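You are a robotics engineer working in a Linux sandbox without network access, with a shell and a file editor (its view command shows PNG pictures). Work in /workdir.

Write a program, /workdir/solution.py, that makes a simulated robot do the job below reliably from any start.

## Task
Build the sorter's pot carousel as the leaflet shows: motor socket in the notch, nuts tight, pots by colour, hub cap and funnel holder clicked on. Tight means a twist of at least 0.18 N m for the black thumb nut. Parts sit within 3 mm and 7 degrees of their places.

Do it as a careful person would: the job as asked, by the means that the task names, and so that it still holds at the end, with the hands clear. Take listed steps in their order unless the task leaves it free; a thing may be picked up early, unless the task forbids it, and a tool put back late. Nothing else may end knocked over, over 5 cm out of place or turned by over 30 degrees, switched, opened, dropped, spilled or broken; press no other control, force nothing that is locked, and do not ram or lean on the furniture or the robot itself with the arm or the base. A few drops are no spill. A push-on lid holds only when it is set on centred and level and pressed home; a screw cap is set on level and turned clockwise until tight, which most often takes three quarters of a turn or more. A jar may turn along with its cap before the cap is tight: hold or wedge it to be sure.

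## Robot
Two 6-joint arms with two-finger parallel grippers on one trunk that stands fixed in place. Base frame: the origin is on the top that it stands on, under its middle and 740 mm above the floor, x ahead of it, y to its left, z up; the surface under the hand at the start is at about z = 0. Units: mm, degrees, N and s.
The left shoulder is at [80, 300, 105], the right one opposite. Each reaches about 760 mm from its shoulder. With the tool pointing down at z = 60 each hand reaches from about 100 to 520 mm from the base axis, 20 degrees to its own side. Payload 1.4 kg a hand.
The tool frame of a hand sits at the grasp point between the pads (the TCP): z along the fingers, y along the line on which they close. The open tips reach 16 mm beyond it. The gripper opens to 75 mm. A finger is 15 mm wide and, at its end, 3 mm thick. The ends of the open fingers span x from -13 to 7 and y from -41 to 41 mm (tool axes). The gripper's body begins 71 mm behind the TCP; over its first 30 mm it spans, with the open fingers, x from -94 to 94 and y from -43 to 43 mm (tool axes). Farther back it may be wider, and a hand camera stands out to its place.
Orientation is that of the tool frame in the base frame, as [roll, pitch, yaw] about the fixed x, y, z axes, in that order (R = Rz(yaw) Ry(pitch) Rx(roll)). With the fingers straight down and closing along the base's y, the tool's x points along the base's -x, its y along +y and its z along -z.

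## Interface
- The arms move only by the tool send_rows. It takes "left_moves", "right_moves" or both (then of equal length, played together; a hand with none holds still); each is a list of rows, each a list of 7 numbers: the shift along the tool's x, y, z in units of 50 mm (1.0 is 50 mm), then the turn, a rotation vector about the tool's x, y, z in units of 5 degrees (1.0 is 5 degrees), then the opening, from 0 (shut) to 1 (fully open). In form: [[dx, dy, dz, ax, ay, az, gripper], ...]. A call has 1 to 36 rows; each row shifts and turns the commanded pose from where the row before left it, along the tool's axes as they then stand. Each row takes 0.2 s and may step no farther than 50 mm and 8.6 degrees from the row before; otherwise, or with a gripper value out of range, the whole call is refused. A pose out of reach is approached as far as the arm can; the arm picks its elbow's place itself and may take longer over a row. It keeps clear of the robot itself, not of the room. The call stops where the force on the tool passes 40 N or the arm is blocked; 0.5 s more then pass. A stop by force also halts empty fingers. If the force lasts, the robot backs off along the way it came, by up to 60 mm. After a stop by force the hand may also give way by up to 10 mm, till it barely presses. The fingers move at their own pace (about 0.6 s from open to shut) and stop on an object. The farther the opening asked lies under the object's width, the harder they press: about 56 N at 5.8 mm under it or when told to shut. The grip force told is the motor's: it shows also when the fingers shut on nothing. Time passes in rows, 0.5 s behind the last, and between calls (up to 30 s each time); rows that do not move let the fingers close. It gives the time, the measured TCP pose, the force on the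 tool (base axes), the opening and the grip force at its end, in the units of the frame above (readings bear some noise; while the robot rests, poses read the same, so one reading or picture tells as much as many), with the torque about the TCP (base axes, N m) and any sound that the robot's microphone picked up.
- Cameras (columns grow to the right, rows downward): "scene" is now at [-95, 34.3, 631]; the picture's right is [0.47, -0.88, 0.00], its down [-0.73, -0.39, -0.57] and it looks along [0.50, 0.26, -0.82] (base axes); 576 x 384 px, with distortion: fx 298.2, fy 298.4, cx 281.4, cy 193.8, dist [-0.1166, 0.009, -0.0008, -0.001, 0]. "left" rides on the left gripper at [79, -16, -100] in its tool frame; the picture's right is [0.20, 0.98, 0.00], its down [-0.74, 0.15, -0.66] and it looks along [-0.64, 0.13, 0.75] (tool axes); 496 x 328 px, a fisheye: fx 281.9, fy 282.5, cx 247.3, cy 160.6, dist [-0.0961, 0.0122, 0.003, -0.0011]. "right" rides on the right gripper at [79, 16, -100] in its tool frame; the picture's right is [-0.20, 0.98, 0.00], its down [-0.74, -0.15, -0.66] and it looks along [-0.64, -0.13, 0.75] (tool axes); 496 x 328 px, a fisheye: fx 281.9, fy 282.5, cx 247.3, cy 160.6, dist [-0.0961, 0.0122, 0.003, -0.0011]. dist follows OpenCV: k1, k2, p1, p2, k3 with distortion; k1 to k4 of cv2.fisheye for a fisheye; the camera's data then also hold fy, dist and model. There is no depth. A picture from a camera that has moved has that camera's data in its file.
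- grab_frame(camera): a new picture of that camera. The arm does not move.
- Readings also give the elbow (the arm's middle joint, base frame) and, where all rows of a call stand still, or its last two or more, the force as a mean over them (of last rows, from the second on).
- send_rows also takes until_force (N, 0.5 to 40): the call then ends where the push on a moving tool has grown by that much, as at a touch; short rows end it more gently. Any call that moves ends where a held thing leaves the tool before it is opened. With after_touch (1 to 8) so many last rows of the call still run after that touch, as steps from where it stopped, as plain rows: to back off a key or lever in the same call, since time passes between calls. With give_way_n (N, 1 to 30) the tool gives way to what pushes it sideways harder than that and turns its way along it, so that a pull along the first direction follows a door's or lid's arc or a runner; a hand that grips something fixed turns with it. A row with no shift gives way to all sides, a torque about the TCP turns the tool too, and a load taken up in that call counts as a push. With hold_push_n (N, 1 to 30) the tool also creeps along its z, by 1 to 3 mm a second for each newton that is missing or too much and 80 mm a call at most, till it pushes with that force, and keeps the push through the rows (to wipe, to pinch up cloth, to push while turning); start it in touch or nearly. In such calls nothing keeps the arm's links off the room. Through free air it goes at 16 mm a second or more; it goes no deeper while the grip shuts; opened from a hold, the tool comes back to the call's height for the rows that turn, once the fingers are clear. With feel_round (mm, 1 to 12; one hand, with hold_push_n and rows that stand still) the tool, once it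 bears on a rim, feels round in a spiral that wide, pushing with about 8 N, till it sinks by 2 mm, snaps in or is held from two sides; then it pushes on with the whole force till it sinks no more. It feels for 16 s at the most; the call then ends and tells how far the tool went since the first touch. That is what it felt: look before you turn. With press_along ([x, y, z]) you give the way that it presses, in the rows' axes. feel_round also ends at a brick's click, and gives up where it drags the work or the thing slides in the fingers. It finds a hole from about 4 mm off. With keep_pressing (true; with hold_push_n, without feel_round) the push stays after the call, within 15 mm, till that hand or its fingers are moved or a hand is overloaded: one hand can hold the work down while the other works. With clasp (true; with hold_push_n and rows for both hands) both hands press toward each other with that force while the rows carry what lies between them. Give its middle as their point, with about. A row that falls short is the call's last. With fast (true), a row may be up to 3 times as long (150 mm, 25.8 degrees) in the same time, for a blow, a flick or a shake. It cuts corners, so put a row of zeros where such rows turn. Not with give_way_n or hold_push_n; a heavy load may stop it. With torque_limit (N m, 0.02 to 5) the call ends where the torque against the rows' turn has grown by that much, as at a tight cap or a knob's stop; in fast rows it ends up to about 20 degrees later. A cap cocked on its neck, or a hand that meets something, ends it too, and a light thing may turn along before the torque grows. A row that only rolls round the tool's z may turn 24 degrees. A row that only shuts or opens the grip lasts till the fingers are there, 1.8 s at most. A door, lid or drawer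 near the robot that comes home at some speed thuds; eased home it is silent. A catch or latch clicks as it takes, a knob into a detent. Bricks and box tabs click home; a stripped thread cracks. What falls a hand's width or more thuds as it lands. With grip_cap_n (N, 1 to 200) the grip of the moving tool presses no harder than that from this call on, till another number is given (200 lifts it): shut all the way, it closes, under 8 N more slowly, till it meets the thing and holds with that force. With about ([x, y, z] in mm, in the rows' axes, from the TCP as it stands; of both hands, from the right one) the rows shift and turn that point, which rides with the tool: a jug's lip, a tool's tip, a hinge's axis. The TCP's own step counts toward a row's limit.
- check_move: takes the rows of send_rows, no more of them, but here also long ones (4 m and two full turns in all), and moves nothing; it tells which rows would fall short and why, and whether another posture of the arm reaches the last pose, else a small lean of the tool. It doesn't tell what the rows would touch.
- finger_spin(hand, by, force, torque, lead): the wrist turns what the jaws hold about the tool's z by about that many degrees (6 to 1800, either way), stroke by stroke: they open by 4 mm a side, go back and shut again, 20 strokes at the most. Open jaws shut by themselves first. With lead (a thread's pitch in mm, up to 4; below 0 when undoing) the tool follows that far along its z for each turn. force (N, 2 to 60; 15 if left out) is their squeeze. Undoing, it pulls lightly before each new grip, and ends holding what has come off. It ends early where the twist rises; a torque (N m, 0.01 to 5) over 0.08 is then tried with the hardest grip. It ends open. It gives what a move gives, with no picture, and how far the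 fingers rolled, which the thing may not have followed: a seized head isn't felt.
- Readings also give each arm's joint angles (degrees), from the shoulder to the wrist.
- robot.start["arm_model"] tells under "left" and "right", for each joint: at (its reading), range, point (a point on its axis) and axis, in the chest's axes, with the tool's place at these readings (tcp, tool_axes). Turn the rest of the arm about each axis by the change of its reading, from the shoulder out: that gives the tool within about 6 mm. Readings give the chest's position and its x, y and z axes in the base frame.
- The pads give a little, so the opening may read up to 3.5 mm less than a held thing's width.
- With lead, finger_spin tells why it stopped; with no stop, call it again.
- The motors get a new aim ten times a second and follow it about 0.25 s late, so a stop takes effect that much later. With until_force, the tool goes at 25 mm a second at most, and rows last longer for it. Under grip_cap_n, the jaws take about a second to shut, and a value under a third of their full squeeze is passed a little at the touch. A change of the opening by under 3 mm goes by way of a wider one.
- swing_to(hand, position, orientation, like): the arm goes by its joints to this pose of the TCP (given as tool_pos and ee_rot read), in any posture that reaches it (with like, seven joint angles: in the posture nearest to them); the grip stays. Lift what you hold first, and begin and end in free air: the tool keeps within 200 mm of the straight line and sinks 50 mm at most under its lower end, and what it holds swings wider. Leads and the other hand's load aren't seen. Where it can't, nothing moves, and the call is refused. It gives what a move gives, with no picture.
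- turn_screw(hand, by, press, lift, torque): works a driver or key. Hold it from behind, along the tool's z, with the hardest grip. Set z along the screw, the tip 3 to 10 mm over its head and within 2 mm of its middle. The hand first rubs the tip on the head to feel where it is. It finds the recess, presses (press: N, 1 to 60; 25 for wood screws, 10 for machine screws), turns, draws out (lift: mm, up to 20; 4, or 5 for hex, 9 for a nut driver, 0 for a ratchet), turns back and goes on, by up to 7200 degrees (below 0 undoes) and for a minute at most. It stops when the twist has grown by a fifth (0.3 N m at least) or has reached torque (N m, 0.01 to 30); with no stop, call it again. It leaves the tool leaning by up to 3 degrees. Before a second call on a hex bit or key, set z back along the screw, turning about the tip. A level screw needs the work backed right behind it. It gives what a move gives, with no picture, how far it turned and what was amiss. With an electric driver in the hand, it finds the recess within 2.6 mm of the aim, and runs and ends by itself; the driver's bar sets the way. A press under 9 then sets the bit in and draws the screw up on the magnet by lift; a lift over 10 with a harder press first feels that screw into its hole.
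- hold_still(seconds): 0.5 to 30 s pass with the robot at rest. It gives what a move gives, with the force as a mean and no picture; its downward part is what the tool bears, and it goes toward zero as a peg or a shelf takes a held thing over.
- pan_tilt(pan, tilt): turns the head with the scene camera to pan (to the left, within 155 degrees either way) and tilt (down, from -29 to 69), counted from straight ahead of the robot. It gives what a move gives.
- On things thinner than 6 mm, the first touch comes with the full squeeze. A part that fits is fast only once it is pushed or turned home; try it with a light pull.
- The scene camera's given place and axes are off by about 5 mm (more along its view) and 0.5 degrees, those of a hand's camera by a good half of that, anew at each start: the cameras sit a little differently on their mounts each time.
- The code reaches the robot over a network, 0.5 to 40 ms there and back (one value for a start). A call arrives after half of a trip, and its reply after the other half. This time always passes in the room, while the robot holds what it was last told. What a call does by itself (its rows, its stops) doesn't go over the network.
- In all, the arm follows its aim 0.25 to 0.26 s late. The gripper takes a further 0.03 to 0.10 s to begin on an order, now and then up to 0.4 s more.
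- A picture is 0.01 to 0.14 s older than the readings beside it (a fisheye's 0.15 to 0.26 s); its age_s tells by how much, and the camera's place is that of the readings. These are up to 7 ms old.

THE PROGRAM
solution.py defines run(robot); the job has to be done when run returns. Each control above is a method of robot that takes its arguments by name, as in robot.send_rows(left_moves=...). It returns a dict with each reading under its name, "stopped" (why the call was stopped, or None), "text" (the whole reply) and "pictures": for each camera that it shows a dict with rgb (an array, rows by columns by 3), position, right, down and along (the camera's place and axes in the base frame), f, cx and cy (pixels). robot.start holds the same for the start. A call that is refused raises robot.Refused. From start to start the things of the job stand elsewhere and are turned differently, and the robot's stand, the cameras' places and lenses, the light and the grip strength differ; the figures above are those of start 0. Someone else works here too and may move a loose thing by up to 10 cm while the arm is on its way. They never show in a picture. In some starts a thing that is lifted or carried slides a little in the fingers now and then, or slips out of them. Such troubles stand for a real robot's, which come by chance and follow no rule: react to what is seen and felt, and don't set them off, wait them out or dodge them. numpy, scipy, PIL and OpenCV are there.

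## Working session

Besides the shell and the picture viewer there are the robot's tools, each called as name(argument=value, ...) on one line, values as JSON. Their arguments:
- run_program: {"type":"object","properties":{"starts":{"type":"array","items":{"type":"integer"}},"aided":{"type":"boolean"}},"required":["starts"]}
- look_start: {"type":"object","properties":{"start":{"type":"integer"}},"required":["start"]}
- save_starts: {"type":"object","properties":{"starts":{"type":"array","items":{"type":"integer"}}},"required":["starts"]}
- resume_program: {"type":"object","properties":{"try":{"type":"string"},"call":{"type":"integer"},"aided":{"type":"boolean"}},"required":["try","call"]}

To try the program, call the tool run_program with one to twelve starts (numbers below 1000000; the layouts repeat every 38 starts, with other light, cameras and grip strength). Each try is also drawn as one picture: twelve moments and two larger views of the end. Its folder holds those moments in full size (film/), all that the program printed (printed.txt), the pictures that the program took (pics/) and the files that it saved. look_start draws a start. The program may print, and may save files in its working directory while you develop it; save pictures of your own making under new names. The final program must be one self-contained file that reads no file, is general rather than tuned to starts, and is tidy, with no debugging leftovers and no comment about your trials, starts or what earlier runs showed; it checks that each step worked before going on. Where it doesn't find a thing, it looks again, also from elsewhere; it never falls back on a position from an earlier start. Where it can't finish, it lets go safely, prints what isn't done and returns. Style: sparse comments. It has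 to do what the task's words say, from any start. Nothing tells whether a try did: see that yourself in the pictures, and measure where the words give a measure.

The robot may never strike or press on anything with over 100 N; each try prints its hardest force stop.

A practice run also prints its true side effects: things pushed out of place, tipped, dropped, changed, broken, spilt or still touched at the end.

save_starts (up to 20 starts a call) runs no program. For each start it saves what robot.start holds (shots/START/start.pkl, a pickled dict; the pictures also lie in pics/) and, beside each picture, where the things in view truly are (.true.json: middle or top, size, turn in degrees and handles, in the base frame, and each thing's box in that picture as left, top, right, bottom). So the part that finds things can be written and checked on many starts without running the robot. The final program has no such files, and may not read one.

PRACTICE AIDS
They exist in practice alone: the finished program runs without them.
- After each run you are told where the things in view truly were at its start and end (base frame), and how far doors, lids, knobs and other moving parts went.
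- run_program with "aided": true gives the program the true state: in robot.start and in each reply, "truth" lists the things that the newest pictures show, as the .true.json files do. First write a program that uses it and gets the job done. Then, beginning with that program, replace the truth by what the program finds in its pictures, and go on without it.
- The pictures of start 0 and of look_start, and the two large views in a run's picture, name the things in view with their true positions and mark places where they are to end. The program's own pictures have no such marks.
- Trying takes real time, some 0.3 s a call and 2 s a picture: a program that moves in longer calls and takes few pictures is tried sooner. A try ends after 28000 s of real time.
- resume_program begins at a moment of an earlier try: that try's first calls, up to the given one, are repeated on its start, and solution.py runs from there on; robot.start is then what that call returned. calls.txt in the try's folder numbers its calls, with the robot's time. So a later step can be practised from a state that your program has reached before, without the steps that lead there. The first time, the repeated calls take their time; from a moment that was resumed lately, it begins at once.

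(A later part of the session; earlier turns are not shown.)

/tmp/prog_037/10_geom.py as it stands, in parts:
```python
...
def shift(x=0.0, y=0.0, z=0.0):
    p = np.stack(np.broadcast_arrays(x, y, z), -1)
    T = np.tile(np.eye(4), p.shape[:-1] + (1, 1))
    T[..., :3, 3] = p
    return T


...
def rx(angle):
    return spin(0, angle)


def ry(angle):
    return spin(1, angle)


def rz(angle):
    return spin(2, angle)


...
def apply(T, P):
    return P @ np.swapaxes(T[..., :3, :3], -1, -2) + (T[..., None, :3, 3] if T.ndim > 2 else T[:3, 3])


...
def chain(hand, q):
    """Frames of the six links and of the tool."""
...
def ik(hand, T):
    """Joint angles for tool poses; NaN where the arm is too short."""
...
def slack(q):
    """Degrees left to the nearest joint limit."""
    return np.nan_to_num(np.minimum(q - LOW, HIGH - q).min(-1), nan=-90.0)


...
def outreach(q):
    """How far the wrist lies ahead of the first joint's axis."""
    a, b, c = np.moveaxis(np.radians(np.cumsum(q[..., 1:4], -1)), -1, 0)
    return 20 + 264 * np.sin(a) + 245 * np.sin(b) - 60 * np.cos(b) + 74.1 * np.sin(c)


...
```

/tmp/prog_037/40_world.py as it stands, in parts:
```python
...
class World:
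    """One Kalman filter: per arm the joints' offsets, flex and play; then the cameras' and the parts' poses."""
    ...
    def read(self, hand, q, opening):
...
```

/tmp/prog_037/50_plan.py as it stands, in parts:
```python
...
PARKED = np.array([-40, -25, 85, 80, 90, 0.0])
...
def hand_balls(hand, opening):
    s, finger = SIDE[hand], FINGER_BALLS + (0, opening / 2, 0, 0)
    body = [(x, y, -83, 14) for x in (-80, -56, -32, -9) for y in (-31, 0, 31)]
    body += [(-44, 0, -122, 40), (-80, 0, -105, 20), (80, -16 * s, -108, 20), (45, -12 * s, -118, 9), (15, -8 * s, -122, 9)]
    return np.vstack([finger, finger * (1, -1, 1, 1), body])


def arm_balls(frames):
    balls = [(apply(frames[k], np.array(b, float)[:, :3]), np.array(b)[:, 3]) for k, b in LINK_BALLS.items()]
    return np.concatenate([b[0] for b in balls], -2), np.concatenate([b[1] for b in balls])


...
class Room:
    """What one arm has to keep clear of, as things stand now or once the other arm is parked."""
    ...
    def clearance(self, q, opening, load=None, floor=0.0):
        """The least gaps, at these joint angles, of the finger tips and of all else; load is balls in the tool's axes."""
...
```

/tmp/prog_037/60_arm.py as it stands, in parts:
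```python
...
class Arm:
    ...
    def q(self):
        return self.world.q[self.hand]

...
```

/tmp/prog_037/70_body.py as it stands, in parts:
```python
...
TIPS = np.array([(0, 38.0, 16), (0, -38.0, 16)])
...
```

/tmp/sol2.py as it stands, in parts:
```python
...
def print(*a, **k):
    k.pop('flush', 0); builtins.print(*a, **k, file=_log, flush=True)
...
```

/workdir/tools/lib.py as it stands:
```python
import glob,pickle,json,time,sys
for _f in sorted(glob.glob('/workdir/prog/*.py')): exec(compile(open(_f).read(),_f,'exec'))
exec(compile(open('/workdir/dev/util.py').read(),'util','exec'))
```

View /workdir/view/a.png

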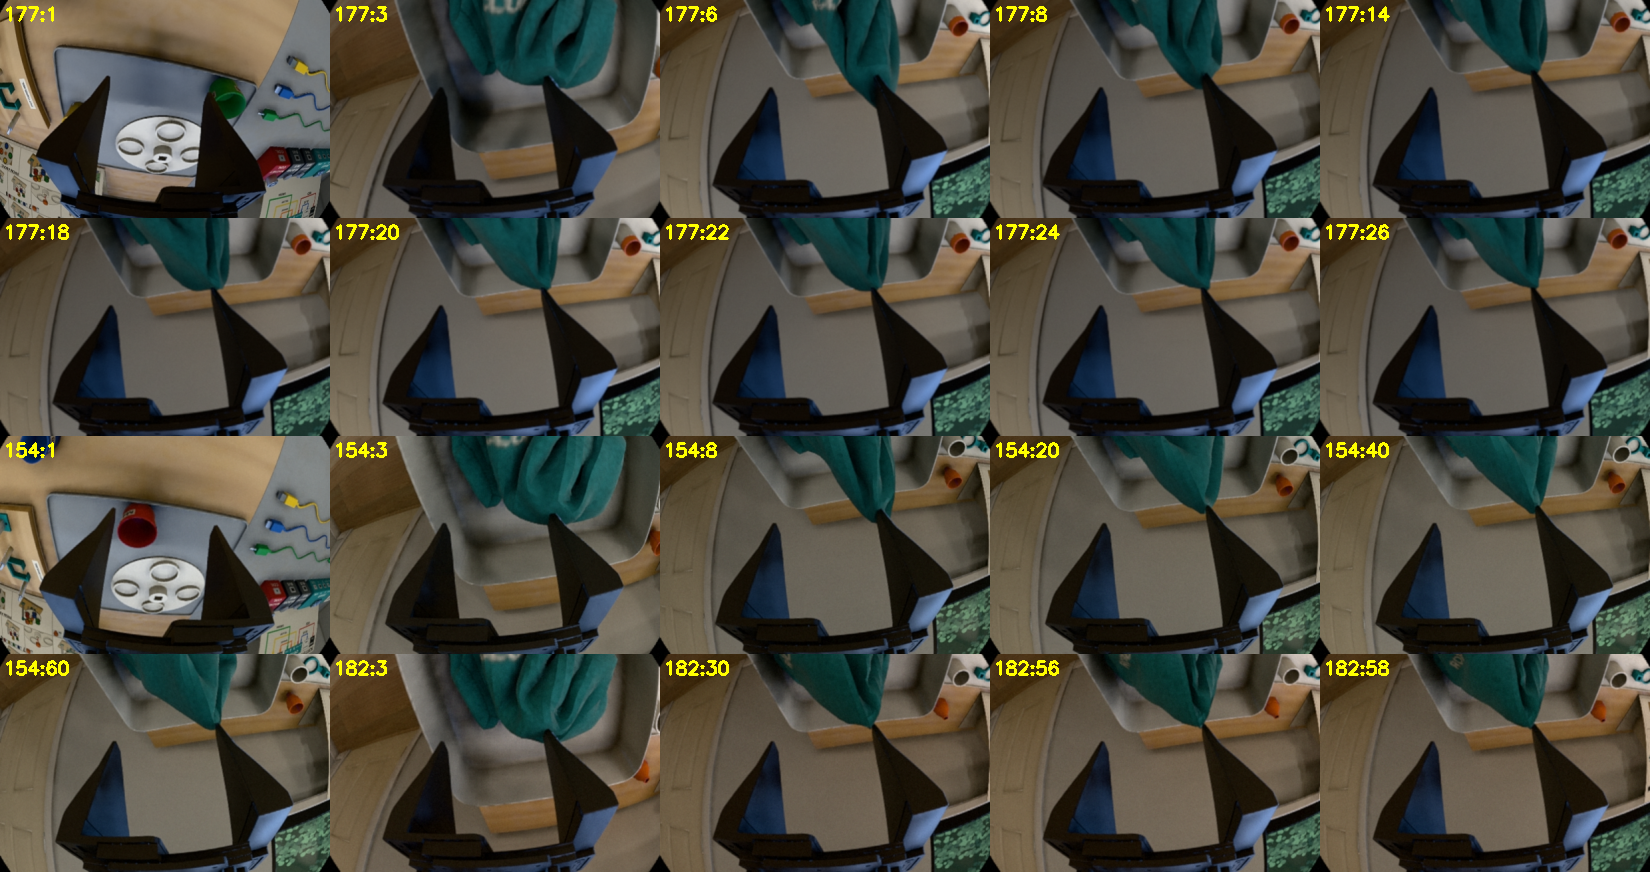

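```bash
cd /workdir; export OMP_NUM_THREADS=1 OPENBLAS_NUM_THREADS=1; cat > /tmp/k2.py <<'E'
exec(open('/workdir/tools/lib.py').read())
tip=TIPS[0]; balls=hand_balls('right',75); w=World()
w.read('right',PARKED,75); w.read('left',PARKED,75); room=Room(w,'right')
for x,z,lean,roll,yaw in [(x,z,lean,0,yaw) for x,z in ((400,200),(430,190)) for lean in (80,100,120) for yaw in (90,-90,0)]+[(360,200,25,r,0) for r in (80,-80)]+[(360,200,0,r,y) for r in (80,-80) for y in (0,)]:
    T=shift(x,-243,z)@rx(roll)@ry(180-lean)@rz(yaw)@shift(*-tip); q=ik('right',T)
    print(x,z,lean,roll,yaw,q.round(),slack(q).round(),outreach(q).round(),(apply(T,balls[:,:3])[:,2]-balls[:,3]).min().round(),np.round(room.clearance(q,75)).ravel(), (arm_balls(chain('right',q))[0][:,2]-arm_balls(chain('right',q))[1]).min().round())
E
python3 /tmp/k2.py; sed -n 1,45p prog/30_view.py | grep -n "HUES" ; grep -n "def key" -A22 prog/30_view.py; sed -n 10,14p runs/037_start154/calls.txt | cut -c1-100
```

```text
400 200 80 0 90 [  5. -40. 167. -27.  95.  91.] 8.0 154.0 115.0 [125.  17.] 117.0
400 200 80 0 -90 [ 31. -34. 147. -11. 121. -84.] 28.0 195.0 189.0 [198. 105.] 121.0
400 200 80 0 0 [  6. -42. 149.  -7.  96.   1.] 26.0 169.0 123.0 [195.  98.] 115.0
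400 200 100 0 90 [   4.    7.  177. -104.   94.   89.] -16.0 168.0 86.0 [122.  -3.] 63.0
400 200 100 0 -90 [ 33. -24. 166. -64. 123. -97.] 9.0 184.0 161.0 [196.  26.] 127.0
400 200 100 0 0 [  7. -39. 169. -50.  97.  -1.] 6.0 154.0 80.0 [193.  10.] 118.0
400 200 120 0 90 [   4.   49.  164. -153.   93.   88.] -65.0 202.0 58.0 [93. -7.] -9.0
400 200 120 0 -90 [  32.   21.  169. -134.  117. -107.] -46.0 192.0 124.0 [162.  33.] 52.0
400 200 120 0 0 [   7.   14.  177. -131.   96.   -3.] -43.0 161.0 49.0 [190.  -0.] 62.0
430 190 80 0 90 [  4. -26. 165. -39.  94.  91.] 10.0 184.0 105.0 [115.  30.] 117.0
430 190 80 0 -90 [ 27. -25. 145. -19. 117. -85.] 30.0 221.0 179.0 [190. 111.] 126.0
430 190 80 0 0 [  5. -32. 148. -15.  95.   1.] 27.0 199.0 113.0 [186. 101.] 122.0
430 190 100 0 90 [   4.   16.  171. -107.   94.   89.] -19.0 197.0 76.0 [112.  27.] 53.0
430 190 100 0 -90 [ 29. -13. 162. -71. 118. -95.] 13.0 210.0 151.0 [187.  45.] 128.0
430 190 100 0 0 [  6. -24. 166. -63.  96.  -1.] 9.0 184.0 70.0 [183.  24.] 127.0
430 190 120 0 90 [   3.   50.  156. -146.   93.   88.] -58.0 231.0 48.0 [118. -17.] -19.0
430 190 120 0 -90 [  28.   26.  163. -132.  114. -105.] -44.0 218.0 114.0 [172.  45.] 43.0
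430 190 120 0 0 [   6.   21.  170. -131.   95.   -3.] -43.0 191.0 39.0 [180.  30.] 52.0
360 200 25 80 0 [-26.  11. 115.  61.   9. -11.] 7.0 294.0 114.0 [126.  74.] 132.0
360 200 25 -80 0 [ 41.  33.  76. 132. 162.  66.] -44.0 350.0 189.0 [130.  35.] 122.0
360 200 0 80 0 [-21.  41.  80. 122.  23. -65.] -34.0 367.0 115.0 [126.  36.] 116.0
360 200 0 -80 0 [ 34.  54.  42. 156. 145.  75.] -68.0 414.0 189.0 [ 73. -15.] 104.0
5:HUES = {'teal': (178, 22, 0.15, 0.4), 'orange': (20, 12, 0.45, 0.75), 'red': (357, 16, 0.35, 0.65), 'yellow': (47, 12, 0.45, 0.75),
76:    def key(self, paint):
77-        """How much each pixel looks like the paint, 0 to 1; None for a paint with no colour of its own."""
78-        if paint not in self.keys:
79-            h, s, v = np.moveaxis(self.hsv, 2, 0)
80-            key = None
81-            if paint in HUES:
82-                hue, width, pale, full = HUES[paint]
83-                if paint == 'teal':  # it looks greener in the shade
84-                    h = h + ramp(v, 0.4, 0.2) * np.clip(170 - h, 0, 22)
85-                key = ramp(np.abs(wrap(h - hue)), 1.3 * width, 0.7 * width) * ramp(s, pale, full)
86-            elif paint == 'black':
87-                r, g, b = np.moveaxis(self.img, 2, 0)
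88-                light = np.maximum(r, g)
89-                around = np.clip(1.15 * cv2.morphologyEx(light, cv2.MORPH_CLOSE, np.ones((61, 61))), 0.3, 1)
90-                key = ramp(light / around, 0.66, 0.3) * ramp(r - b, 0.2, 0.1) * ramp(np.maximum(g - r, (b - r) / 2), 0.24, 0.15)
91-                if self.fisheye:  # from close by, a glossy top may mirror the sky
92-                    key = np.maximum(key, ramp(np.abs(h - 213), 10, 6) * ramp(s, 0.3, 0.45))
93-            elif paint == 'dark':
94-                key = ramp(v, 0.85, 0.25)
95-            self.keys[paint] = None if key is None else key.astype(np.float32)
96-        return self.keys[paint]
97-
98-    def outline(self, shape, T, others=(), most=300):
10 12.1 s grab_frame
11 17.8 s send_rows
12 17.8 s grab_frame
13 23.1 s send_rows
14 23.1 s grab_frame
```

```bash
cd /workdir; ls; wc -l prog/*.py; cat mk
```

```text
dev
go
mk
pics
prog
runs
shots
solution.py
src
start0
tools
view
   181 prog/10_geom.py
   240 prog/20_shapes.py
   227 prog/30_view.py
   220 prog/40_world.py
   271 prog/45_find.py
   306 prog/50_plan.py
   112 prog/60_arm.py
   243 prog/70_body.py
   468 prog/80_job.py
  2268 total
#!/bin/bash
# ./mk  -> final ; ./mk NAME -> with dev hooks and dev/NAME.py
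cd /workdir
if [ -z "$1" ]; then cat prog/*.py | grep -vE "^ *self\.(trace|mark)\(" > solution.py; else (cat prog/*.py dev/util.py; for n in "$@"; do echo; cat dev/$n.py; done) > solution.py; fi
python3 -c "import ast;ast.parse(open('solution.py').read())" && wc -l solution.py
```

```bash
cd /workdir; cat prog/70_body.py
```

```text
# ---------------------------------------------------------------- looking about and getting about

SLID, MOVED = np.array([4, 1, 4, 3, 8, 3.0]), np.array([6, 6, 0.5, 0.3, 0.3, 8])
INWARD = np.array([48, 0, 70, 75, 90, 0.0])
TIPS = np.array([(0, 38.0, 16), (0, -38.0, 16)])
FLICKS = np.array([[(0, 0, 0, 80), (30, 15, 20, 0)], [(0, 0, 50, 0), (35, 20, 0, 70)]])
LARGE = ['plate', 'white tray', 'grey tray', 'basket', 'leaflet']
SMALL = ['plate', 'turntable', 'base', 'holder', 'funnel', *(f'{colour} pot' for colour in COLOURS), 'cap', 'motor',
         'first nut', 'second nut']


class Body:
    def __init__(self, robot):
        self.robot, self.world = robot, World()
        take_readings(self.world, robot.start)
        self.arms = {hand: Arm(robot, self.world, hand) for hand in SIDE}
        self.finger_views, self.view, self.mistaken = dict.fromkeys(SIDE, 0), None, []

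    def picture(self, camera):
        return self.world.view(camera, self.robot.grab_frame(camera=camera)['pictures'][camera])

    def panorama(self, pans=(48, 12, -25)):
        views = []
        for pan in pans:
            take_readings(self.world, self.robot.pan_tilt(pan=pan, tilt=52))
            views.append(self.picture('scene'))
        return views

    def middle(self, part):
        return apply(self.world.pose(part), part.kind.shape.middle)

    def look(self, hand, *wanted):
        """Takes a picture and corrects the estimate by all that is near. Gives the scores of those parts."""
        world, held = self.world, self.world.held(hand)
        self.view = view = self.picture(hand)
        if held:
            world.loosen(held, 0.03 * SLID)
        elif self.finger_views[hand] < 4:
            self.finger_views[hand] += world.see_fingers(view)
        eye, base = world.pose(world.camera(view))[:3, 3], world.parts['base']
        away = {p: norm(self.middle(p) - eye) for p in world.known() if not p.kind.rough and p.parent != OTHER[hand]}
        near = sorted((p for p in away if away[p] < 330 or p in wanted), key=lambda p: away[p] / p.kind.shape.radius)
        strays = {p: (SLID, p) if p is held else (MOVED, p if p.parent is None else base) for p in wanted}
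        return {p: world.see(view, p, *strays.get(p, ())) for p in near}

    def sight(self, hand, part):
        """Looks at a part that stands free. Tells whether it is where it was; if it has moved, it is found anew."""
        world, score = self.world, self.look(hand, part)[part]
        before, middle = world.pose(part), self.middle(part)
        on_carousel = apply(before, part.kind.shape.points)[:, 2].min() > 17
        if score > 0.72 and (part.sure or part.name not in ('motor', 'funnel')) or score and on_carousel:
            return True
        if not find(world, [self.view], part, middle):
            if score or self.covered(hand, part):
                return True
            raise Lost(part)
        step = inv(before) @ world.pose(part)
        turn = abs(wrap(heading(step), 360 / part.kind.turns)) if part.kind.turns else 0
        same = norm(self.middle(part) - middle) < 12 and max(turn, tilt(step)) < 12
        part.sure &= bool(same)
        return same

    def covered(self, hand, part):
        """Whether something stands between the hand's camera and a part."""
        line = np.linspace(self.middle(part), self.world.pose(self.world.cameras[hand])[:3, 3], 30)[4:]
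        return Room(self.world, hand, [part]).distance(line[None]).min() < 3

    def load(self, hand):
        part = self.world.held(hand)
        if part:
            balls = solid_balls(part.kind.solids)
            return np.c_[apply(self.world.between(hand, part)[0], balls[:, :3]), balls[:, 3]]

    def spread(self, hand):
        return max(self.arms[hand].opening, self.world.opening[hand])

    def travel(self, hand, q, settle=False):
        arm = self.arms[hand]
        if arm.adrift:
            arm.swing(arm.aim)
        room = Room(self.world, hand)
        near = norm(room.tool(q)[:3, 3] - room.tool(arm.q)[:3, 3]) < 70
        ways = (room.path(arm.q, q, self.spread(hand), self.load(hand), margin) for margin in (22, 14, 8)[int(near):])
        way = next(filter(None, ways), None)
        if way is None:
            raise Trouble(f'the {hand} arm has no clear way')
        if not (arm.settle(way, tries=1) if settle else arm.send(arm.glide(way), rest=2)):
            raise Trouble(f'the {hand} arm was stopped')

    def park(self, *hands):
        for hand in hands:
            if hand in self.world.hands and np.abs(self.arms[hand].q - PARKED).max() > 5:
                self.travel(hand, PARKED)

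    def over(self, hand, tool, rise, back=0):
        """Readings about so far over a tool pose, and so far back from it, as far as the joints allow."""
        room = Room(self.world, hand)
        poses = np.array([shift(0, 0, k * rise * up) @ tool @ shift(0, 0, -k * (back + rise * (1 - up)))
                          for k in np.linspace(1, 0, 6) for up in (0.5, 1, 0)])
        q = np.clip(room.joints(poses), LOW + 4, HIGH - 4)
        q = q[(q[:, 2] > 26) & (outreach(q) > 45)]
        if not len(q):
            raise Trouble('a pose is out of reach')
        gap = np.min(room.clearance(q, self.spread(hand), self.load(hand)), 0)
        return q[np.argmax(np.minimum(gap, 18) - 0.2 * np.arange(len(q)))]

    def reach(self, hand, tool, tolerance=1.0):
        """Goes straight to a tool pose nearby."""
        arm, now = self.arms[hand], self.world.pose(hand)
        step = untwist(inv(now) @ tool)
        way = [self.world.joints(hand, now @ twist(step * k)) for k in ([1] if norm(step[:3]) < 25 else [0.5, 1])]
        if not arm.settle(way, 0.4, tolerance):
            raise Trouble(f'the {hand} arm was stopped')

    def behold(self, point, appeal=lambda eye: 0.0, far=90):
        """Brings the camera of an empty hand to where it sees a point well; appeal rates its places. Gives the hand."""
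        azimuth, lean, back = (a.ravel() for a in np.meshgrid(range(0, 360, 20), (-15, 0, 15, 30, 45, 60), far + np.r_[0, 40, 90]))
        tool, options = shift(*point) @ rz(azimuth) @ ry(180 - lean) @ shift(0.47 * back - 32, 0, -back), []
        for hand in self.world.hands:
            room = Room(self.world, hand, parked=True)
            q = room.joints(tool)
            cost = strain(q) + np.abs(lean) / 40 + back / 50 - appeal((tool @ camera_mount(hand))[:, :3, 3])
            ok = np.flatnonzero(np.isfinite(cost) & (tool[:, 2, 3] > 70))
            if len(ok) and not self.world.held(hand):
                options += [(cost[k], hand, q[k]) for k in ok[np.min(room.clearance(q[ok], 75), 0) > 22]]
        if not options:
            raise Trouble('no hand can look there')
        _, hand, q = min(options, key=lambda option: option[0])
        self.park(OTHER[hand])
        self.arms[hand].opening = 75.0
        self.travel(hand, q)
        return hand

    def hooked(self, hand):
        """Takes a picture; gives the share of the shirt's colour round each finger's tip."""
        self.view = view = self.picture(hand)
        return sample(cv2.blur(view.key('teal'), (37, 37)), view.pixels(apply(inv(camera_mount(hand)), TIPS)))

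    def flicks(self, hand, spot, tip):
        """Ways that swing the hand to and fro about a finger's tip over a spot, with the jaws shut and open in turn."""
        rng, balls, calm = np.random.default_rng(0), hand_balls(hand, 75), np.array([190, 25, 0, 0.0])
        stops = [calm, calm]
        for _ in range(600):
            legs = [np.linspace(a, b, 2 + int(norm((b - a) * (0.2, 1, 1, 1)) / 23))[1:] for a, b in zip(stops, stops[1:])]
            z, lean, roll, yaw = np.vstack(legs).T
            T = shift(spot[0] - 35 + lean / 2, spot[1], z) @ rx(roll) @ ry(180 - lean) @ rz(yaw) @ shift(*-tip)
            if np.isfinite(strain(ik(hand, T), 4)).all() and (apply(T, balls[:, :3])[..., 2] - balls[:, 3]).min() > 92:
                yield ik(hand, T), [75 * ((len(legs) - k) % 2) for k, leg in enumerate(legs) for _ in leg]
            swing, stray = FLICKS[rng.integers(2)]
            middle, swing = calm + rng.uniform(-1, 1, 4) * stray, rng.choice((-1, 1)) * rng.uniform(0.8, 1.15) * swing
            stops = [calm, middle + swing, middle - swing, middle + swing, calm]

    def shake_off(self, hand):
        """A hand that starts in the basket may have the shirt hooked on a finger: flicks it off where it lies."""
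        world, arm, shares = self.world, self.arms[hand], self.hooked(hand)
        cloth = np.argwhere(self.view.key('teal') > 0.5)[::20, ::-1]
        if shares.max() < 0.08 or 20 * len(cloth) < 0.08 * self.view.open.size:
            return
        camera, home = world.pose(world.cameras[hand]), arm.q
        spot = np.median(on_level(camera[:3, 3], self.view.rays(cloth) @ camera[:3, :3].T, 40), 0)
        for _, (way, openings) in zip(range(30), self.flicks(hand, spot, TIPS[np.argmax(shares)])):
            if arm.adrift:
                arm.swing(arm.q + arm.sag(arm.q))
            if not arm.send(way, 2, openings, fast=True):
                arm.grip(75)
            shares = self.hooked(hand)
            self.trace('hooked', shares, len(way))
            if shares.max() < 0.08 and world.pose(hand)[2, 3] > 150:
                return
        print(f'The shirt stays hooked on the {hand} hand, which is left where it was.')
        arm.swing(home)
        world.hands.remove(hand)

    def survey(self):
        """Finds the things with the scene camera, from postures that leave different places hidden."""
        world, views = self.world, self.panorama()
        survey(world, views, ['basket', 'leaflet', 'base'])
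        self.park(*SIDE)
        views += self.panorama((-25, 12, 48))
        if world.parts['base'].T is not None and 'left' in world.hands:
            self.travel('left', INWARD)
            views += self.panorama((48,))
            self.park('left')
        for part in world.known():
            part.T = None
        survey(world, views, LARGE + SMALL)

    def outlooks(self, near):
        """Ever more views in which a missing part may show."""
        self.park(*SIDE)
        yield self.panorama()
        for hand in self.world.hands:
            self.travel(hand, INWARD)
            yield self.panorama((12 + 28 * SIDE[hand],))
            self.park(hand)
        spots = np.mgrid[90:541:150, -450:601:150, 0:1].reshape(3, -1).T
        for spot in [near, *spots[np.argsort(norm(spots - near, axis=1))]]:
            try:
                hand = self.behold(spot, far=190)
            except Trouble:
                continue
            self.look(hand)
            yield [self.view]

    def locate(self, part):
        """Looks for a part near where it was, then everywhere."""
        world = self.world
        near = np.array([260, 300, 0.0]) if part.T is None else self.middle(part) * (1, 1, 0)
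        wrong = [(p, 30) for p, name in self.mistaken if name == part.name]
        if part.T is not None and len(world.family(part)) == 1:
            self.mistaken.append((near, part.name))
        for views in self.outlooks(near):
            barred = wrong if views[0].camera == 'scene' else ()
            if find(world, views, part, near, barred) or find(world, views, part, None, barred):
                part.sure = False
                return
        part.T = None
        raise Trouble(f'the {part.name} is nowhere to be seen')

    def inspect(self, part):
        """Makes out from close by how a part lies, and on which side the motor has its socket."""
        world, votes, tried = self.world, np.zeros(4), np.zeros(4)
        for _ in range(7):
            middle, sides = self.middle(part), -(world.pose(part) @ rz(np.arange(4) * 90))[:, :3, 1]

            def shown(eye):
                return ramp(unit(eye - middle + (0, 0, 28)) @ sides.T, 0.2, 0.55) * (part.name == 'motor')

            hand = self.behold(middle - (0, 0, 15), lambda eye: 4 * shown(eye) @ ((votes > -2.5) * 0.5 ** tried))
            if not self.sight(hand, part):
                votes, tried = np.zeros(4), np.zeros(4)
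            if part.name == 'motor':
                votes += label_votes(world, self.view, part)
                tried += shown(world.pose(world.cameras[hand])[:3, 3])
                self.trace('votes', votes, tried)
                if np.diff(np.sort(votes))[-1] < 2.5:
                    continue
                world.attach(part, None, 90 * np.argmax(votes))
            part.sure = True
            return
        raise Trouble('the side of the motor with the socket does not show')
```

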